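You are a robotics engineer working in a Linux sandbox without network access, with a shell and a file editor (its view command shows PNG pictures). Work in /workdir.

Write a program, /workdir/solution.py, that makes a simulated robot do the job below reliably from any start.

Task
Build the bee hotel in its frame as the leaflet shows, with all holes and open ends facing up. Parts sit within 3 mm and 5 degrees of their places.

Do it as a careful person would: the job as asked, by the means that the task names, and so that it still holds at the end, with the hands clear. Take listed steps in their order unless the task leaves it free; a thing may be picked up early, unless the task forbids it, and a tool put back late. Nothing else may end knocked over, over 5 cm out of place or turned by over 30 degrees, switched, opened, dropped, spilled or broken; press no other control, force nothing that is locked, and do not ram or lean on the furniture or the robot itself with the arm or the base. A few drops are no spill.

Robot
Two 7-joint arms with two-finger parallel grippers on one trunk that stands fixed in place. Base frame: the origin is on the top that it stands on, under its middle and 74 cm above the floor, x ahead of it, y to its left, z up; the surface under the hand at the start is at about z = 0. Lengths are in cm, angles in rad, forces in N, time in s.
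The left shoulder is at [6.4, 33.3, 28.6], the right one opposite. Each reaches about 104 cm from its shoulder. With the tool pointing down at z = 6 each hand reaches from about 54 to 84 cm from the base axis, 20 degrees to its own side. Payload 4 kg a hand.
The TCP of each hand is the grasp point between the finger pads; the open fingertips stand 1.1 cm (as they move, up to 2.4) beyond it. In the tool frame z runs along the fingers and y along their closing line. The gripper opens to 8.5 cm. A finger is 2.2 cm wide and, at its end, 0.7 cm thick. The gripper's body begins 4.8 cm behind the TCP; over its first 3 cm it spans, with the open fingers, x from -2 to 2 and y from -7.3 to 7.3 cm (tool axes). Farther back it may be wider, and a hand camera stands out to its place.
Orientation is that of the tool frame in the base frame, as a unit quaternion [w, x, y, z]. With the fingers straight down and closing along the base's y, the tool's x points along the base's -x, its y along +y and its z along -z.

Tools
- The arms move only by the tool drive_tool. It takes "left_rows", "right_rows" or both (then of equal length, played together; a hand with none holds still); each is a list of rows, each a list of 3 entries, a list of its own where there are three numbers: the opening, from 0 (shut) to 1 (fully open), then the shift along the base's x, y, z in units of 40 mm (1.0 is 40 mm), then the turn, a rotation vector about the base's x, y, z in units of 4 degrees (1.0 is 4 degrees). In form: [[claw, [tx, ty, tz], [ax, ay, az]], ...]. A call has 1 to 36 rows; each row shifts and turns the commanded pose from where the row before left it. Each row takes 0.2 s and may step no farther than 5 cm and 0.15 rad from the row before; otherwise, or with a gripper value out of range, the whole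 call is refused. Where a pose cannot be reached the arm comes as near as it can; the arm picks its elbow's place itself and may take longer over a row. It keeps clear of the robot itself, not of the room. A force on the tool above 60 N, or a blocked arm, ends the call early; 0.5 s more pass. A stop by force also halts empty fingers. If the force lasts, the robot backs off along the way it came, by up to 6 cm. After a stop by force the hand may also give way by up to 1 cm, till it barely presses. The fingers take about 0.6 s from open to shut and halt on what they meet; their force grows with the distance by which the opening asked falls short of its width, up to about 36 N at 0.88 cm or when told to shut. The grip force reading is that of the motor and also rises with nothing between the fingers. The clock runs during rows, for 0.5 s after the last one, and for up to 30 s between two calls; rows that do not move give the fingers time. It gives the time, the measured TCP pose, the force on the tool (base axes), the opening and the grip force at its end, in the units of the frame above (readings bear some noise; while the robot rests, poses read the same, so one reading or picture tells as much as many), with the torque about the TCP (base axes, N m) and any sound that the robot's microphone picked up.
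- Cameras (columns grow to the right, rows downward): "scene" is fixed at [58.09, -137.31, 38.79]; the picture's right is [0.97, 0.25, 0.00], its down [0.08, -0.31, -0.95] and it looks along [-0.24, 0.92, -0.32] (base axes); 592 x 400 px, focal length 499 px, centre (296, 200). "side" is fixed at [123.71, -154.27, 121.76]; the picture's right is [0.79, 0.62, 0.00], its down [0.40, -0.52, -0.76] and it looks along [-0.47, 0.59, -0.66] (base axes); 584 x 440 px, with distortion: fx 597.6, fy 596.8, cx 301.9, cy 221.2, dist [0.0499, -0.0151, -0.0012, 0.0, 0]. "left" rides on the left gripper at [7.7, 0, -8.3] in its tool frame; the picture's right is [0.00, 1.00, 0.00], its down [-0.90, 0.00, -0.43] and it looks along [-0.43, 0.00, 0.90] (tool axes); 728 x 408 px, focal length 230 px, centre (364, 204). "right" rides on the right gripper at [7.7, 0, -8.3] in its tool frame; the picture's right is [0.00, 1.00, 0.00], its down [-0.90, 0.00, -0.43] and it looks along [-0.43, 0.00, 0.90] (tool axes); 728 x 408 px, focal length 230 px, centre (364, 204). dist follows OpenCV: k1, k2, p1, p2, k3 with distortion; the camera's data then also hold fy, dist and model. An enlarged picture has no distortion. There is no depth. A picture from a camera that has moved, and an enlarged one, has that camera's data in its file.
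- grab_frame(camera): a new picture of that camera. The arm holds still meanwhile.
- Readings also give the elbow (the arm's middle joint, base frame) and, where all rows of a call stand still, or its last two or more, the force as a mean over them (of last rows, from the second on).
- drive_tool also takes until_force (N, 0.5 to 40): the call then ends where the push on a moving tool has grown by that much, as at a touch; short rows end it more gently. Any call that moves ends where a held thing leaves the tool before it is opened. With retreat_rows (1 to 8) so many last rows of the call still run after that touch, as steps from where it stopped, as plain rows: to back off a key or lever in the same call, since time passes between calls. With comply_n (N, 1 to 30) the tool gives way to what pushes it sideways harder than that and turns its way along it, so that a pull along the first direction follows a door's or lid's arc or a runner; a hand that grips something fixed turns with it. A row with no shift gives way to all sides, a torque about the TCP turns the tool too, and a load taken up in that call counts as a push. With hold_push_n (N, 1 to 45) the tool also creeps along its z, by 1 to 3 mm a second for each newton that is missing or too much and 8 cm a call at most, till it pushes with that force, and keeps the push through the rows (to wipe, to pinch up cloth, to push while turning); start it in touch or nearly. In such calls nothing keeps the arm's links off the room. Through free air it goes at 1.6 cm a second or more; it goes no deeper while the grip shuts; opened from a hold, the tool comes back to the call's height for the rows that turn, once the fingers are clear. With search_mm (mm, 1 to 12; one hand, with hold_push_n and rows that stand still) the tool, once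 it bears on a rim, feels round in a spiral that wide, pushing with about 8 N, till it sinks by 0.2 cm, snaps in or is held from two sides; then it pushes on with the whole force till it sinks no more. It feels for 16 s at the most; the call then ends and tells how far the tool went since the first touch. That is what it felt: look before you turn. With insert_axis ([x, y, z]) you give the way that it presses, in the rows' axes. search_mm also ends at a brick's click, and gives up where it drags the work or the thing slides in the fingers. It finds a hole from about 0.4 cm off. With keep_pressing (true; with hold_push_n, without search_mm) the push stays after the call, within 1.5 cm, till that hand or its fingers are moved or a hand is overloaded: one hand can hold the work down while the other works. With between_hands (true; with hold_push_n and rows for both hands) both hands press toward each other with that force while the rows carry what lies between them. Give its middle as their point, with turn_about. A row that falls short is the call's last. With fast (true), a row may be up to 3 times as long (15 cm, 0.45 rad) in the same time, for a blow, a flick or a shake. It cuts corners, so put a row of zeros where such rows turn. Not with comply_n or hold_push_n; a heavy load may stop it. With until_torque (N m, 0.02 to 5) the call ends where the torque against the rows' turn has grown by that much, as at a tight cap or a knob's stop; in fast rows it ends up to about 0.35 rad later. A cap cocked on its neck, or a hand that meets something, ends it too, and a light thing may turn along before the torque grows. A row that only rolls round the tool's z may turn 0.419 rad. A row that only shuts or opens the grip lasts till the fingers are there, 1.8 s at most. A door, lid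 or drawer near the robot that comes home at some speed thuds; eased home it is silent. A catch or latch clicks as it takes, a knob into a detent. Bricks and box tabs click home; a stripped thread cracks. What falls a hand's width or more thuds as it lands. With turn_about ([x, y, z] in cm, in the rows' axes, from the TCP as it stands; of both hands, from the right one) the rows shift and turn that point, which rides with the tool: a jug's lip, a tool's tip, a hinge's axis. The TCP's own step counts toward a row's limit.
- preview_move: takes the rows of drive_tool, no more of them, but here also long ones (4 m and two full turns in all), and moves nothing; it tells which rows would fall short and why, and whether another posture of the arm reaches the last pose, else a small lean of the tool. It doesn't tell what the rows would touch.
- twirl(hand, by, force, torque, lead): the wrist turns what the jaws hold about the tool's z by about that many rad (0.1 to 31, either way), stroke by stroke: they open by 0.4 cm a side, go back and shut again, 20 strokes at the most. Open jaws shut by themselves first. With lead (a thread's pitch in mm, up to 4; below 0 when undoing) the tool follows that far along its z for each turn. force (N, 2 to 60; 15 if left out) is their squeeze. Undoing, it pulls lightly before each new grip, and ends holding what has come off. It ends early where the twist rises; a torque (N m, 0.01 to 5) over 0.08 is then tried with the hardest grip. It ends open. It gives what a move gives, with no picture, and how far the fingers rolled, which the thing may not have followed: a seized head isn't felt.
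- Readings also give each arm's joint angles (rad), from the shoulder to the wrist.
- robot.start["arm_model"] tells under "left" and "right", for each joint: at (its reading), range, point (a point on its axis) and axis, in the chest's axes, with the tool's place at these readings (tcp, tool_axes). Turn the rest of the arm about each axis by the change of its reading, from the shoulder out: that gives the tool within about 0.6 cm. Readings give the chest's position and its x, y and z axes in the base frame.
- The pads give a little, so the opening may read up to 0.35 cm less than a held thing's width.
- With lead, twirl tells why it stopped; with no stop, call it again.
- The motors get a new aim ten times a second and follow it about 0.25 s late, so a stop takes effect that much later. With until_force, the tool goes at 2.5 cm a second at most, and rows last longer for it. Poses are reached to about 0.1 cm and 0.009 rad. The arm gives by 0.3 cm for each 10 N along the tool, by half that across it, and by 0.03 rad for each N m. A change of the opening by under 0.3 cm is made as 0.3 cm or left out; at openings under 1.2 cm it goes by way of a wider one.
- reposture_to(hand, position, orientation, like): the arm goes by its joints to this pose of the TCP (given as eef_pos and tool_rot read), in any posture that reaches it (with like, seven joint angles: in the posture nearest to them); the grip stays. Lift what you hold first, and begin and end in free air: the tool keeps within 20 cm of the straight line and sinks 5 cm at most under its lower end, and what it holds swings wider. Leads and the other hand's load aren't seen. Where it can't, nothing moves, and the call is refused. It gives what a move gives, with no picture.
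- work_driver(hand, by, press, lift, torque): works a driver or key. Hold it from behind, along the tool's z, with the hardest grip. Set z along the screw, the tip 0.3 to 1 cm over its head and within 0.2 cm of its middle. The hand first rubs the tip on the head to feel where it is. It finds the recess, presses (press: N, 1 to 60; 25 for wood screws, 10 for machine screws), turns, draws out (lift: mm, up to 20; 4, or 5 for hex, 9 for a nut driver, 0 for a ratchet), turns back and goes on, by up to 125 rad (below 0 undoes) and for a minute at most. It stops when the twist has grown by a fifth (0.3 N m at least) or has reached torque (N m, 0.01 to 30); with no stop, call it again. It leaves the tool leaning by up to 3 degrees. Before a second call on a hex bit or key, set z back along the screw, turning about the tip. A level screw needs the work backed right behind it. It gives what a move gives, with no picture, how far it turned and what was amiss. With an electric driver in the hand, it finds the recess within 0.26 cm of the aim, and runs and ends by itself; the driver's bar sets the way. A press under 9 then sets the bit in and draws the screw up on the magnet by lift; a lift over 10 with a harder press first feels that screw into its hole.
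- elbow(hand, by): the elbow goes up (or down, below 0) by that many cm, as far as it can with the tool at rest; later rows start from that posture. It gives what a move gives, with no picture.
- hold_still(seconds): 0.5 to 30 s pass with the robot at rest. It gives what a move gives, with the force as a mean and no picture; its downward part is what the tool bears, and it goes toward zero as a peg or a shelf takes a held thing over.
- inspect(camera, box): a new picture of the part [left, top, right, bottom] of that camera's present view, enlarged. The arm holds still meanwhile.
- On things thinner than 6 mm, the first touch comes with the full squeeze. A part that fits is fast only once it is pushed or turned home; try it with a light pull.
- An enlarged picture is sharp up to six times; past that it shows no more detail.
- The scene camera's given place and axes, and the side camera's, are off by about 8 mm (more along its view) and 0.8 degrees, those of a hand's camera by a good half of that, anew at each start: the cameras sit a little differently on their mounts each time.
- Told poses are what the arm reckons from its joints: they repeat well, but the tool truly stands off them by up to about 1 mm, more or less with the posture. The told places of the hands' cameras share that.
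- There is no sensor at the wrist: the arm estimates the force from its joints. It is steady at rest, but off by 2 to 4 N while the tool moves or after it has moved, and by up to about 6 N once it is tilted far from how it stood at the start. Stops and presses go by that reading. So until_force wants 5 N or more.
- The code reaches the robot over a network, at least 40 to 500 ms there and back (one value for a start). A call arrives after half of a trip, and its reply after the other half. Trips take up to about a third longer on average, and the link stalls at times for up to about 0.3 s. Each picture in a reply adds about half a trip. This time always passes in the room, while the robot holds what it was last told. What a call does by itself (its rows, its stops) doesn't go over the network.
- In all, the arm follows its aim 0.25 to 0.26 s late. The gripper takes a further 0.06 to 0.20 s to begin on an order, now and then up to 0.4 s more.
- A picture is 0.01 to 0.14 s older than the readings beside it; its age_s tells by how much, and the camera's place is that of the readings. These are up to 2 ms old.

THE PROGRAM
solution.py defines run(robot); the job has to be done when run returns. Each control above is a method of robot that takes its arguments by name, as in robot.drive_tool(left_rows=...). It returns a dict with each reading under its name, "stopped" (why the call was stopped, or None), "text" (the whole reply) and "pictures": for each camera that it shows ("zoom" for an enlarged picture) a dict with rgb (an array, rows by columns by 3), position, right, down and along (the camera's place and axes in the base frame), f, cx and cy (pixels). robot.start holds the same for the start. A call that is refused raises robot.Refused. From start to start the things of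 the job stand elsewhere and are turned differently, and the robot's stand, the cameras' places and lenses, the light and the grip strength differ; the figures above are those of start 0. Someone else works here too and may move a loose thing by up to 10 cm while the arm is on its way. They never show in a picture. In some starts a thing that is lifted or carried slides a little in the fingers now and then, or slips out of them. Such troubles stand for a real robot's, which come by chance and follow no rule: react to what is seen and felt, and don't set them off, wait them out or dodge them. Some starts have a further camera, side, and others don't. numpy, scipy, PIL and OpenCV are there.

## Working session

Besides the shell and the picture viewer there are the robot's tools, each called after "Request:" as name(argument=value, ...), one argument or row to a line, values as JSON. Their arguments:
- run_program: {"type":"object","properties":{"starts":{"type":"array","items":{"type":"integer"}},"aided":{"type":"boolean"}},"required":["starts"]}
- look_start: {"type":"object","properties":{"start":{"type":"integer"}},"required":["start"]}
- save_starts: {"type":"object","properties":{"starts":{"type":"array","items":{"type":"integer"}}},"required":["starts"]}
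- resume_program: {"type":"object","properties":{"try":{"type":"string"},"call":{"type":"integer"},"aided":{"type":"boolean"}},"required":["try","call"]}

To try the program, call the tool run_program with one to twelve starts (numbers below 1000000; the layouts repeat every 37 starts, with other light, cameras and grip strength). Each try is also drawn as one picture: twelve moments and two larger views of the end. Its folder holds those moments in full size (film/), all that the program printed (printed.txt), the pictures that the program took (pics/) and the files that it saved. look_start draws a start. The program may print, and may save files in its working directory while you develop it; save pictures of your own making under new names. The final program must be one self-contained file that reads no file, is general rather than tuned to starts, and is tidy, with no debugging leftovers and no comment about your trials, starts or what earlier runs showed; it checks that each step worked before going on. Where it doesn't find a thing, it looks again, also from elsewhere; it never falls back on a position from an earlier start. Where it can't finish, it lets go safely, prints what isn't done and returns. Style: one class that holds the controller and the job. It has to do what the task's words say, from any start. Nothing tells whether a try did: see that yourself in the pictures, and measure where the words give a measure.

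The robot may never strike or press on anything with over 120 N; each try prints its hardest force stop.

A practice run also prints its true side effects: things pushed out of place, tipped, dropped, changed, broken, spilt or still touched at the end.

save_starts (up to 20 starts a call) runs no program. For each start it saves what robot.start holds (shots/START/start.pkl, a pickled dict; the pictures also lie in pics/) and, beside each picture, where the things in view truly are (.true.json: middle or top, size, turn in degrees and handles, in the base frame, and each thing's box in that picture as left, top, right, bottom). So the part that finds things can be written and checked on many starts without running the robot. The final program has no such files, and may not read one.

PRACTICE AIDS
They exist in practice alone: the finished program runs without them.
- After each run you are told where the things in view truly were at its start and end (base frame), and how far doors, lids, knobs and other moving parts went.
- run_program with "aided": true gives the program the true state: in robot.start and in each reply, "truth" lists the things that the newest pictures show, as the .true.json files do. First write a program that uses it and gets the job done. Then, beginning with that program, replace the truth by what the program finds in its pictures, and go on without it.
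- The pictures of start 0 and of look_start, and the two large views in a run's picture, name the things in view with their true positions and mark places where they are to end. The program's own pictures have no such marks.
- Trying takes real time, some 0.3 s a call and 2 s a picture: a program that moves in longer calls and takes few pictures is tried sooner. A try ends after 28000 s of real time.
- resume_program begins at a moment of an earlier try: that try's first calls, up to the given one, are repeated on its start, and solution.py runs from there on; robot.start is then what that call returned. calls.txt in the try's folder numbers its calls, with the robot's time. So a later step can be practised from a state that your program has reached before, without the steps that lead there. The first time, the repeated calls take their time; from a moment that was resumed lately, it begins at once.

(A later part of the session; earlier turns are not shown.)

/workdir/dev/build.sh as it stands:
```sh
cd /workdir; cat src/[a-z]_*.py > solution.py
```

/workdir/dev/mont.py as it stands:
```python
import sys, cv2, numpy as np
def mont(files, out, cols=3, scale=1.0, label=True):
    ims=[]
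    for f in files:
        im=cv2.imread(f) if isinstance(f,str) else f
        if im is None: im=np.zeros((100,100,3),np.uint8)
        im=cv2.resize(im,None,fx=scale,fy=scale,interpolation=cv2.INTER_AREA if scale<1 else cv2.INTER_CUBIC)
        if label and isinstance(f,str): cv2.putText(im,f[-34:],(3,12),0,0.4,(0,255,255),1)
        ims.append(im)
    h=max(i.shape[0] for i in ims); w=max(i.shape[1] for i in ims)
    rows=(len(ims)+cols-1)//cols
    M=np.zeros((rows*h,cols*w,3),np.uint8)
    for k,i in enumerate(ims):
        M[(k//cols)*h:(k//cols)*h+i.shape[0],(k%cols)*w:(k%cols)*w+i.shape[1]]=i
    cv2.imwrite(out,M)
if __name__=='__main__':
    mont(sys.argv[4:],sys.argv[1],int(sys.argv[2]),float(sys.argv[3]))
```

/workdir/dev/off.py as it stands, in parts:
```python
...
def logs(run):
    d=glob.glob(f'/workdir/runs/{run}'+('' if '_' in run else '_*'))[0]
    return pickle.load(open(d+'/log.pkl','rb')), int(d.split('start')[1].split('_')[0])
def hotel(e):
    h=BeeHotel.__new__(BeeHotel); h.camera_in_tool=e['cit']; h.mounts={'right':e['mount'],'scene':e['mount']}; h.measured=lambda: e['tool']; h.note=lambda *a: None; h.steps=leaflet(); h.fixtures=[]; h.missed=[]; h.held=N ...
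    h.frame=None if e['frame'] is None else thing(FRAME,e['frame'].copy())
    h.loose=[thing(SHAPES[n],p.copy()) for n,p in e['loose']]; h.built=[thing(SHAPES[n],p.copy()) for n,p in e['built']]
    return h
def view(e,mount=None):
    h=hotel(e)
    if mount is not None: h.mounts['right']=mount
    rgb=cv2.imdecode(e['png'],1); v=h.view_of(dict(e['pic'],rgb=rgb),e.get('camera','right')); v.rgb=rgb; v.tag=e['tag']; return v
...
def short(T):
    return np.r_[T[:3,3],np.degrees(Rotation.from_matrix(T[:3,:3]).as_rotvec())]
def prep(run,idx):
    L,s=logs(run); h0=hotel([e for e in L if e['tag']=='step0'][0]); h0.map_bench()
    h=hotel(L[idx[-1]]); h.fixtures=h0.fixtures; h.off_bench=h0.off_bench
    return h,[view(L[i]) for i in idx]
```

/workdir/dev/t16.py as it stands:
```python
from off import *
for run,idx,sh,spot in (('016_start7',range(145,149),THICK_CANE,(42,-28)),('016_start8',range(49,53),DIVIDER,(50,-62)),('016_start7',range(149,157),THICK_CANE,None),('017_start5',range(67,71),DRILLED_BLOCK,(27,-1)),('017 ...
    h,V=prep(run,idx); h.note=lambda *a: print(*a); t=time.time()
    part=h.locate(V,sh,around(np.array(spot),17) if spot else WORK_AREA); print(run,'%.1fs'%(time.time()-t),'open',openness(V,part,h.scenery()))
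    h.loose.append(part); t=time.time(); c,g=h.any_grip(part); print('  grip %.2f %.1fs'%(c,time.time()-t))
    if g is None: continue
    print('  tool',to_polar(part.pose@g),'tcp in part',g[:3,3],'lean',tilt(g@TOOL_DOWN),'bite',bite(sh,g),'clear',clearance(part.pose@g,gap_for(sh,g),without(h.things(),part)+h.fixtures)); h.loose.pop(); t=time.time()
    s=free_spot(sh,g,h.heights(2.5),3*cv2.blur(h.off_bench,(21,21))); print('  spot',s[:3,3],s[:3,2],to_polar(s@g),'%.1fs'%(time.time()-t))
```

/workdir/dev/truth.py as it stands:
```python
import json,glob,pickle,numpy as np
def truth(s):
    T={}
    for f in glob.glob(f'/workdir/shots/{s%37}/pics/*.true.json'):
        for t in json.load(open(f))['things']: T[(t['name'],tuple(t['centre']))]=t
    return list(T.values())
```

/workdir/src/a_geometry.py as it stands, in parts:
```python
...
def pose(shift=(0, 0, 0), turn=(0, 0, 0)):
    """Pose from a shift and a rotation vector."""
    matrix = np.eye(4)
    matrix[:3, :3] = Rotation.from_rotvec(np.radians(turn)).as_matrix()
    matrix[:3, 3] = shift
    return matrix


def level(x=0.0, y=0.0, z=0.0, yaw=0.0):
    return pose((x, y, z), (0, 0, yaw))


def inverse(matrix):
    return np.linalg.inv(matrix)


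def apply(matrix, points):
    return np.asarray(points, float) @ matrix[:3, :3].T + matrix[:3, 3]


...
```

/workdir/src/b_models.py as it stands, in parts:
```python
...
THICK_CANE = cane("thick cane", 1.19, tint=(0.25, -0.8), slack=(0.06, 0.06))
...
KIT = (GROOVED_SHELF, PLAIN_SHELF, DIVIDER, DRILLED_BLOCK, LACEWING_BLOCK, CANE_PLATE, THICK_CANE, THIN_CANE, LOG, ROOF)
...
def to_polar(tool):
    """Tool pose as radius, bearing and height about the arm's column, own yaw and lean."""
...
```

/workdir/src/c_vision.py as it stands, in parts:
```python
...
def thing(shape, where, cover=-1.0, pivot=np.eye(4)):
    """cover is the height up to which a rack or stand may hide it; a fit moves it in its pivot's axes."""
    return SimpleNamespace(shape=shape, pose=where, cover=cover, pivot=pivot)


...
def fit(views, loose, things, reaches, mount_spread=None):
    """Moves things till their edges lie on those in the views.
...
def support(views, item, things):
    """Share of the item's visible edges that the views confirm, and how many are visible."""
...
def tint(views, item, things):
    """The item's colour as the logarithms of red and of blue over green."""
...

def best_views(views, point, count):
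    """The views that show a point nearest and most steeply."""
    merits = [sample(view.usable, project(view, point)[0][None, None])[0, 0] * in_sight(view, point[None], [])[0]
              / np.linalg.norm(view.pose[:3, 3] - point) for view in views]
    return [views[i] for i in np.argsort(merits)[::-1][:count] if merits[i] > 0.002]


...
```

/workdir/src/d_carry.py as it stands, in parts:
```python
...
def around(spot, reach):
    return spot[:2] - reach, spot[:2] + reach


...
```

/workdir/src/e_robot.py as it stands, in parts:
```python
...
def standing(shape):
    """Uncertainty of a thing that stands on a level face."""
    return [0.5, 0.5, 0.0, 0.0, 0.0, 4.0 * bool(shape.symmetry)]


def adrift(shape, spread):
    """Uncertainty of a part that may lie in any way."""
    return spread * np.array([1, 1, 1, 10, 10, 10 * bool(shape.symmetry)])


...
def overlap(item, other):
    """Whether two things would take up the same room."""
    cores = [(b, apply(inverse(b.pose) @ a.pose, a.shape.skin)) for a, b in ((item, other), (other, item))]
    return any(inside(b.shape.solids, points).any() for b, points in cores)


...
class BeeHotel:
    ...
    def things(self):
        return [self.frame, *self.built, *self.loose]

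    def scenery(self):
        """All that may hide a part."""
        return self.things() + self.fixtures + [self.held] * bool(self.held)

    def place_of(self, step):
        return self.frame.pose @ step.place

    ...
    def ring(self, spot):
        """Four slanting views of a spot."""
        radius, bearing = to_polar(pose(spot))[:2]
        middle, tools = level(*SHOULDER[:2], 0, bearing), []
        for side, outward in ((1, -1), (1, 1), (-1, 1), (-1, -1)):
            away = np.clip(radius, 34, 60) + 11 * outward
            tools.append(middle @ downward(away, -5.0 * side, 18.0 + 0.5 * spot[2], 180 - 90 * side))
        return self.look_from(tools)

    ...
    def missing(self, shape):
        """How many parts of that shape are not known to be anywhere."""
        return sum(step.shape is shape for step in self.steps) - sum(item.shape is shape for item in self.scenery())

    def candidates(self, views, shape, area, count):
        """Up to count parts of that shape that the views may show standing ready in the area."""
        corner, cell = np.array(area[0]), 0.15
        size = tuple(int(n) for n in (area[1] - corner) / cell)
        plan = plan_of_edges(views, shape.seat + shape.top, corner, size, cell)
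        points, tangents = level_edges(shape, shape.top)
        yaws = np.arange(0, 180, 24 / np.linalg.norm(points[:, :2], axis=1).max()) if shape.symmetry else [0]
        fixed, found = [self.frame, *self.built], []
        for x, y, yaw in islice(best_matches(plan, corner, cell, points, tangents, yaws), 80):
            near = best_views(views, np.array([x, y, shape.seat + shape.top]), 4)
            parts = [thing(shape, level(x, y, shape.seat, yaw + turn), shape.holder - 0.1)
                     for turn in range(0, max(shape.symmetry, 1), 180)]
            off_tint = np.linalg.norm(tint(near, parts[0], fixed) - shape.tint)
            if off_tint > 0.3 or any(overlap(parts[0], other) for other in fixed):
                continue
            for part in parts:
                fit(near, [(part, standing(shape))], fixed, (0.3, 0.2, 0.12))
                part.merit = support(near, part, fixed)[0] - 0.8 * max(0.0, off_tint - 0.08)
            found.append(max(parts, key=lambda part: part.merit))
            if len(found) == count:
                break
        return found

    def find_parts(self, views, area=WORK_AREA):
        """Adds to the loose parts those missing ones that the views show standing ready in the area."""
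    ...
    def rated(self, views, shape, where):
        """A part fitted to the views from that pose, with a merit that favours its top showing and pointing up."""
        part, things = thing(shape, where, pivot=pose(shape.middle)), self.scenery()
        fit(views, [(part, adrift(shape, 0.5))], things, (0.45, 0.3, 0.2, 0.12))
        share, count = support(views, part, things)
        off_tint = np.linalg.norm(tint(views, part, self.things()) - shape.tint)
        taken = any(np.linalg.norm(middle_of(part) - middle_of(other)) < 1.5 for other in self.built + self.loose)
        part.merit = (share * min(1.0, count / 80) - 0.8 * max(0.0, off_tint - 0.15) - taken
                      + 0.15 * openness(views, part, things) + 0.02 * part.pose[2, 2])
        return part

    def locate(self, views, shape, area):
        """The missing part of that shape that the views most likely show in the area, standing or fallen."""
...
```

View /workdir/dev/m1.png

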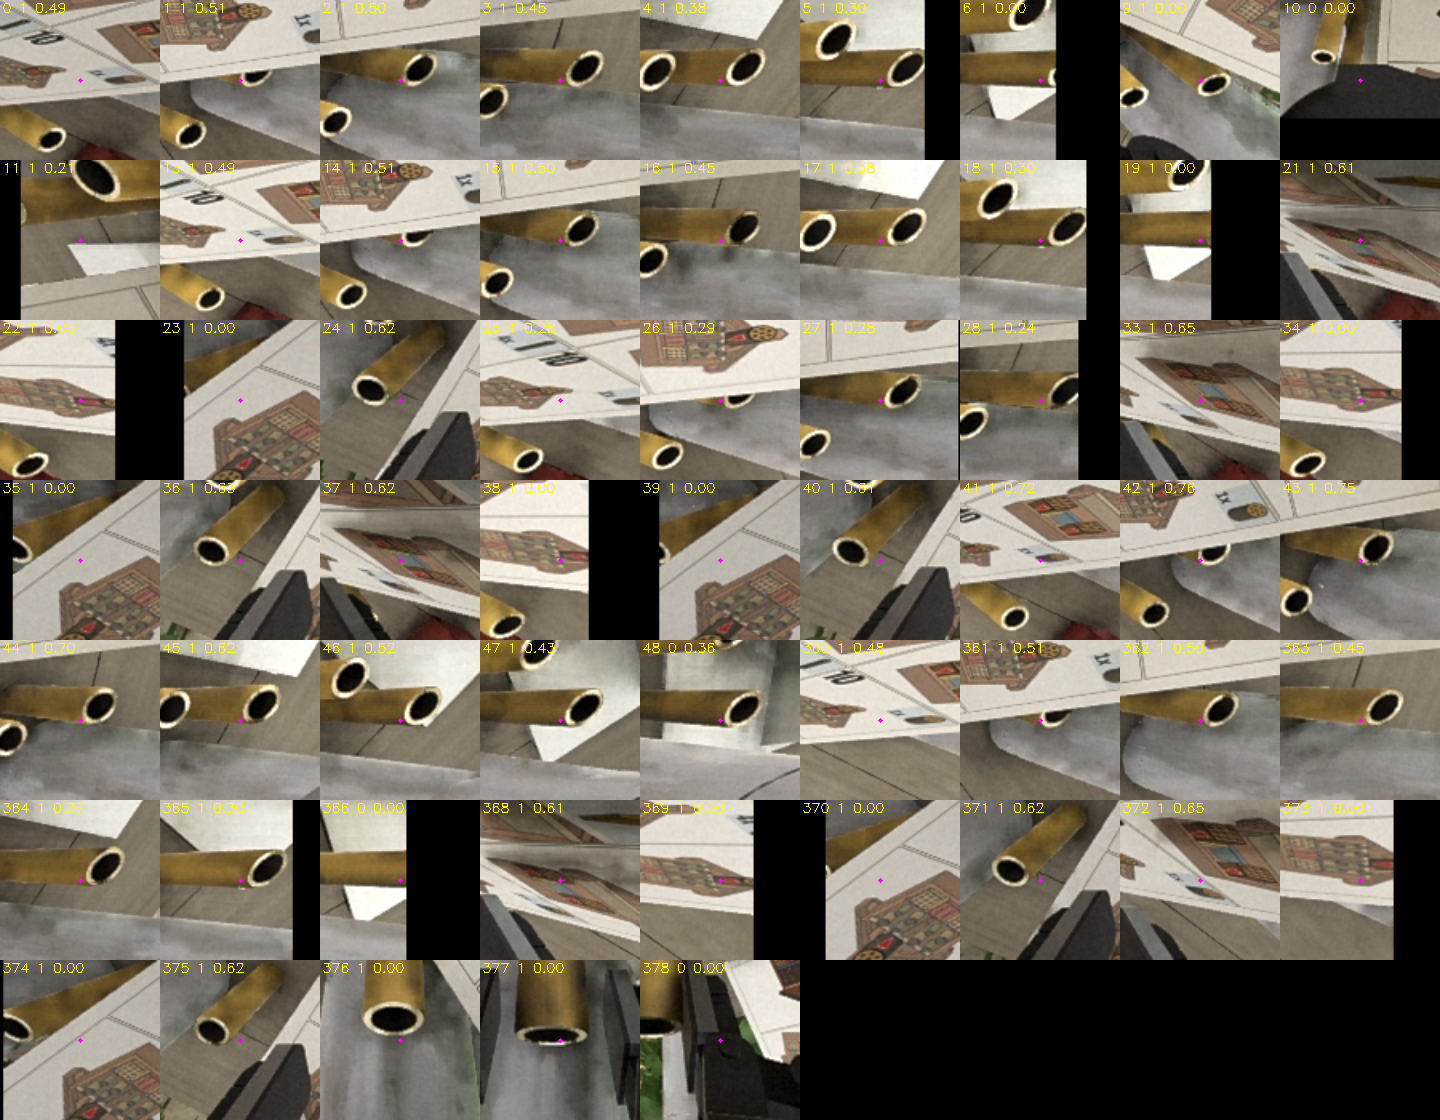

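```bash
cd /workdir && cat > dev/ed.py <<'EOF'
def sub(path, old, new):
    s=open(path).read(); assert s.count(old)==1,(path,s.count(old),old); open(path,'w').write(s.replace(old,new))
A,B,C,D,E=('/workdir/src/'+n+'.py' for n in ('a_geometry','b_models','c_vision','d_carry','e_robot'))
EOF
cp -r src dev/src_018; cd dev; python - <<'EOF'
from ed import *
sub(C,'''def best_views(views, point, count):''','''def showing(views, item, things):
    """The views that show the item's colour where it should be; in the others something unknown may hide it."""
    return [view for view in views if np.linalg.norm(tint([view], item, things) - item.shape.tint) < 0.35]


def best_views(views, point, count):''')
sub(E,'''            near = best_views(views, np.array([x, y, shape.seat + shape.top]), 4)
            parts = [thing(shape, level(x, y, shape.seat, yaw + turn), shape.holder - 0.1)
                     for turn in range(0, max(shape.symmetry, 1), 180)]
            off_tint = np.linalg.norm(tint(near, parts[0], fixed) - shape.tint)
            if off_tint > 0.3 or any(overlap(parts[0], other) for other in fixed):
                continue
''','''            parts = [thing(shape, level(x, y, shape.seat, yaw + turn), shape.holder - 0.1)
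                     for turn in range(0, max(shape.symmetry, 1), 180)]
            near = showing(best_views(views, np.array([x, y, shape.seat + shape.top]), 6), parts[0], fixed)[:4]
            off_tint = np.linalg.norm(tint(near, parts[0], fixed) - shape.tint)
            if len(near) < 2 or off_tint > 0.3 or any(overlap(parts[0], other) for other in fixed):
                continue
''')
sub(E,'''        fit(views, [(part, adrift(shape, 0.5))], things, (0.45, 0.3, 0.2, 0.12))
        share, count = support(views, part, things)
''','''        views = showing(views, part, self.things())
        fit(views, [(part, adrift(shape, 0.5))], things, (0.45, 0.3, 0.2, 0.12))
        share, count = support(views, part, things)
''')
sub(E,'''part.merit = (share * min(1.0, count / 80) - 0.8''','''part.merit = (share * min(1.0, count / 80, 0.4 + 0.2 * len(views)) - 0.8''')
sub(E,'''        """Four slanting views of a spot."""
        radius, bearing = to_polar(pose(spot))[:2]
''','''        """Four slanting views of a spot, taken well in front of the arm's column."""
        radius, bearing = to_polar(level(max(spot[0], 24.0), spot[1]))[:2]
''')
EOF
sh build.sh; sed -i 's/^from off import \*/from off import */' t16.py; python t16.py 2>&1 | grep -E 'locate|open'
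cat > t18.py <<'EOF'
"""find_parts on the logged survey views"""
from off import *
import sys
for run in sys.argv[1:]:
    L,s=logs(run); S0=[e for e in L if e['tag']=='survey' and e['camera']=='right'][:12]
    e=[e for e in L if e['tag']!='survey' and e['camera']=='right']; e=e[0] if e else [x for x in L if x['camera']=='right'][-1]
    h=hotel(e); ref=h.loose; h.loose=[]; V=[view(x,e['mount']) for x in S0]; t=time.time()
    h.find_parts(V)
    odd=[(p.shape.name,p.pose[:2,3].round(1).tolist()) for p in h.loose if not any(q.shape is p.shape and np.linalg.norm(q.pose[:2,3]-p.pose[:2,3])<0.5 for q in ref)]
    print(run,len(h.loose),'%.0fs'%(time.time()-t),'least merit %.2f'%min(p.merit for p in h.loose),'missing',[s.name for s in KIT if h.missing(s)],'odd',odd,flush=True)
EOF
nproc; for r in "018_start8 018_start3 016_start1" "016_start4 016_start6 016_start9" "017_start5 017_start7 015_start2" "015_start10 017_start42 017_start44"; do OMP_NUM_THREADS=1 python t18.py $r & done; wait
```

```text
  locate thick cane [ 35.378 -27.958   3.713] [-0.857 -0.515  0.01 ] 1.0469998097392603
016_start7 10.7s open 1.0
  locate divider [ 49.488 -67.801   0.833] [-0.673 -0.728  0.135] 0.7683072078375042
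016_start8 5.6s open 0.0
  locate thick cane [ 35.419 -27.962   3.709] [-0.858 -0.514  0.009] 1.0321786409221665
016_start7 18.2s open 0.7566402409918256
  locate drilled block [25.463 -0.994  3.781] [0. 0. 1.] 0.9826171648771528
017_start5 11.8s open 1.0
  locate plain shelf [ 36.539 -78.769   3.641] [0. 0. 1.] 0.9872034931515021
017_start7 7.6s open 0.0
2
017_start5 18 18s least merit 0.58 missing ['roof board'] odd []
016_start4 19 20s least merit 0.58 missing [] odd [('roof board', [26.5, -75.0])]
018_start8 19 20s least merit 0.57 missing [] odd [('thick cane', [10.1, -39.9]), ('roof board', [26.5, -75.1])]
017_start7 18 16s least merit 0.72 missing ['roof board'] odd [('divider', [46.6, -83.2])]
018_start3 19 15s least merit 0.61 missing [] odd [('roof board', [26.6, -76.1])]
016_start6 17 17s least merit 0.58 missing ['roof board'] odd []
016_start1 18 11s least merit 0.68 missing ['roof board'] odd []
016_start9 18 10s least merit 0.70 missing ['roof board'] odd [('roof board', [21.4, -77.7])]Traceback (most recent call last):
  File "/workdir/dev/t18.py", line 5, in <module>
    L,s=logs(run); S0=[e for e in L if e['tag']=='survey' and e['camera']=='right'][:12]
                                                              ~^^^^^^^^^^
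KeyError: 'camera'
Traceback (most recent call last):
  File "/workdir/dev/t18.py", line 5, in <module>
    L,s=logs(run); S0=[e for e in L if e['tag']=='survey' and e['camera']=='right'][:12]
                                                              ~^^^^^^^^^^
KeyError: 'camera'
```

```bash
cd /workdir; cat dev/src_018/[a-z]_*.py > solution.py; cd dev; for r in "018_start8 018_start3 016_start1 016_start4" "016_start6 016_start9 017_start5 017_start7"; do OMP_NUM_THREADS=1 python t18.py $r & done; wait; sh build.sh; head -3 ../runs/018_start3/notes.txt; python - <<'EOF'
from off import *
L,s=logs('018_start3'); print([(i,e['tag'],e['camera']) for i,e in enumerate(L[:18])])
EOF
```

```text
016_start6 19 12s least merit 0.58 missing [] odd []
018_start8 18 13s least merit 0.80 missing ['thick cane'] odd []
016_start9 19 10s least merit 0.82 missing [] odd []
018_start3 19 11s least merit 0.78 missing [] odd []
017_start5 19 11s least merit 0.58 missing [] odd []
016_start1 19 12s least merit 0.68 missing [] odd []
017_start7 19 11s least merit 0.75 missing [] odd []
016_start4 19 11s least merit 0.71 missing [] odd []
scene [ 0.37  0.22 -0.51 -0.39 -0.35  0.05] (0.95,954) #12
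== step 0 t 45.50 #12
pick grooved shelf 1.71 [ 41.56 -79.11   0.6 ] [ 58.23 -52.36   6.04 142.37  -0.     0.  ] #12
[(0, 'survey', 'right'), (1, 'survey', 'right'), (2, 'survey', 'right'), (3, 'survey', 'right'), (4, 'survey', 'right'), (5, 'survey', 'right'), (6, 'survey', 'right'), (7, 'survey', 'right'), (8, 'survey', 'right'), (9, 'survey', 'right'), (10, 'survey', 'right'), (11, 'survey', 'right'), (12, 'survey', 'scene'), (13, 'step0', 'right'), (14, 'step0', 'right'), (15, 'step0', 'right'), (16, 'step0', 'scene'), (17, 'step0', 'right')]
```

```bash
cd /workdir/dev; python - <<'EOF'
from ed import *
sub(E,'''            parts = [thing(shape, level(x, y, shape.seat, yaw + turn), shape.holder - 0.1)
                     for turn in range(0, max(shape.symmetry, 1), 180)]
            near = showing(best_views(views, np.array([x, y, shape.seat + shape.top]), 6), parts[0], fixed)[:4]
            off_tint = np.linalg.norm(tint(near, parts[0], fixed) - shape.tint)
            if len(near) < 2 or off_tint > 0.3 or any(overlap(parts[0], other) for other in fixed):
                continue
''','''            near = best_views(views, np.array([x, y, shape.seat + shape.top]), 4)
            parts = [thing(shape, level(x, y, shape.seat, yaw + turn), shape.holder - 0.1)
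                     for turn in range(0, max(shape.symmetry, 1), 180)]
            off_tint = np.linalg.norm(tint(near, parts[0], fixed) - shape.tint)
            if off_tint > 0.3 or any(overlap(parts[0], other) for other in fixed):
                continue
''')
EOF
sh build.sh
cat > t19.py <<'EOF'
from off import *
for run in ('018_start3','018_start8','018_start40'):
  for ms in (None,[0.1,0.1,0.1,0.1,0.1,0.1]):
    L,s=logs(run); h=hotel(L[-1]); V=[view(e) for e in L[-4:]]; h.fixtures=[]
    fit(V,[(i,standing(i.shape)) for i in (h.frame,*h.built)],h.scenery(),(0.2,0.12,0.08),ms)
    print(run,ms is not None,'frame',short(h.frame.pose).round(2))
    D=np.array([apply(inverse(h.place_of(st))@p.pose,p.shape.middle)-p.shape.middle for st,p in zip(h.steps,h.built)])
    print(' xy',(100*np.linalg.norm(D[:,:2],axis=1)).round().astype(int),'\n z ',(100*D[:,2]).round().astype(int),'\n su',np.array([100*support(V,p,h.scenery())[0] for p in h.built]).round().astype(int))
EOF
python t19.py
python - <<'EOF'
from off import *
for run,idx in (('018_start8',range(21,25)),('018_start8',range(13,21))):
    h,V=prep(run,idx); h.note=print
    h.locate(V,THICK_CANE,around(np.array([10,-40]),17))
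EOF
```

```text
018_start3 False frame [ 53.1  -48.94   0.01  -0.02   0.     0.4 ]
 xy [ 5  7  4  5  5  8  1 16 11 12 15 13 13 19 14 20  6  8 13] 
 z  [-1 -1  1 -1  4  2  4 11 -3 -2 -3 -3 -1 -1 -2 -3  7  7  4] 
 su [89 93 85 82 91 93 96 79 98 96 94 94 91 97 91 92 70 91 88]
018_start3 True frame [ 53.09 -48.94   0.01  -0.02   0.     0.38]
 xy [ 5  6  2  2  7  7  2 16 11 12 13 14 14 20 15 19  7  5 13] 
 z  [-1 -1  1 -1  4  2  4 11 -3 -2 -3 -3 -1 -1 -2 -3  7  7  4] 
 su [88 93 85 85 93 95 98 78 99 99 96 98 94 98 95 93 72 93 90]
018_start8 False frame [ 53.1  -48.79  -0.01   0.02   0.     0.27]
 xy [ 4  7  7  7  5  5  7 18  9 10 13 13 21 16 22 26  3  3  1] 
 z  [ 0 -2  1  0  3  2 10 12 -1  0 -3  0  1  1 -3 -1 10  4  2] 
 su [82 87 87 84 90 88 90 70 96 95 92 96 90 86 80 91 65 84 88]
018_start8 True frame [ 53.1  -48.79  -0.01   0.02   0.     0.27]
 xy [ 3  6  5  5  5  3  6 17 10 11 12 14 22 16 22 26  3  3  0] 
 z  [ 0 -2  1  0  3  2 10 12 -1  0 -3  0  1  1 -3 -1 10  4  2] 
 su [82 93 86 83 94 92 93 70 96 95 92 98 91 90 81 95 68 87 90]
018_start40 False frame [ 53.01 -48.85   0.01   0.01   0.01   0.25]
 xy [ 6  6  5 19 11 17 18  4  4  6  5  7 11 11  4  7  7  9  6] 
 z  [ 3  2  2  4  8  7  9 12  1  2  2  1  0  1  0  0 13  2  5] 
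 su [75 87 79 70 68 75 76 59 81 80 78 82 74 79 73 80 57 81 78]
018_start40 True frame [ 53.01 -48.86   0.01   0.01   0.01   0.22]
 xy [ 5  7  7 12  8 15 16  4  5  7 10  7 10  8  7  7  6  9  4] 
 z  [ 3  2  2  4  8  7  9 12  1  2  2  1  0  1  0  0 13  2  5] 
 su [73 89 80 60 64 77 85 61 86 84 86 84 77 86 79 86 62 86 83]
  locate thick cane [ 10.299 -39.932   4.552] [ 0. -0.  1.] 0.6835207622717072
  locate thick cane [ 10.148 -39.973   4.522] [ 0. -0.  1.] 1.0329147305035504
```

```bash
cd /workdir/runs; for d in 018_* 017_start5 017_start7 017_start42 017_start44 017_start45; do echo $d; awk '/^== step 7 /{f=1} /^== step 8 /{f=0} f' $d/notes.txt | grep -E 'aligned|seated|check' | tr -s ' ' | cut -c1-100; done
```

```text
018_start3
 aligned 3 [-0.02 0.02 0.07 0.26 -0.01 0.12] #133
 seated 0.00 [-0.01 0.04 0.09 0.03 -0. 0.04] #135
 check [ 0.02 -0.01 0.09 -0.14 -0.06 0.2 ] (0.92,283) #136
018_start40
 aligned 3 [-0.06 0.01 0.05 -0.08 0.35 -0. ] #121
 seated 0.00 [-0.07 -0.02 0.06 -0.47 0.18 0.05] #123
 check [-0.05 0.06 0.06 -0.36 -0.11 0.22] (0.87,276) #124
018_start8
 aligned 0 [-0.01 -0.04 0.04 0.02 0.16 0.08] #173
 seated 0.00 [-0.04 -0.04 0.05 0.09 0.34 0.03] #175
 check [ 0.04 0.02 0.1 0.13 -0.1 0.06] (0.93,282) #176
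017_start5
 aligned 1 [-0.01 -0.01 0.11 0.04 0.29 -0.17] #113
 seated 0.00 [-0.05 -0.02 0.09 -0.05 0.05 0.13] #115
 check [ 0.03 0.02 0.08 -0.46 -0.16 0.15] (0.93,282) #116
017_start7
 aligned 2 [ 0.02 -0.03 -0.03 -0.08 0.11 -0.21] #109
 aligned 2 [ 0.04 0.04 0.06 0.15 -0.09 -0.07] #113
 seated 0.00 [ 0.04 0.09 0.14 0.46 0.27 -0.13] #115
 check [ 0.08 -0.01 0.1 -0.17 0.04 -0.25] (0.91,280) #116
017_start42
 aligned 1 [-0.01 0.02 -0. 0.07 0.03 0.09] #101
 seated 0.00 [-0.05 -0.03 0.1 0.04 -0.03 0.17] #103
 check [-0. 0.04 0.09 -0.44 -0.06 0.5 ] (0.92,277) #104
017_start44
 aligned 1 [ 0.03 0. 0.05 -0.23 -0.08 0.08] #102
 seated 0.00 [ 0.07 -0.03 0.07 -0.02 -0.04 0.21] #104
 check [ 0.05 -0.06 0.08 0.18 -0.15 -0.2 ] (0.94,274) #105
017_start45
 aligned 3 [ 0.02 -0.03 -0.04 -0.4 -0.05 -0.27] #100
 seated 0.00 [-0.03 -0. 0.1 -0.2 -0.09 -0.3 ] #102
 check [ 0.05 -0.02 0.08 -0.38 -0.17 -0.19] (0.94,290) #103
```

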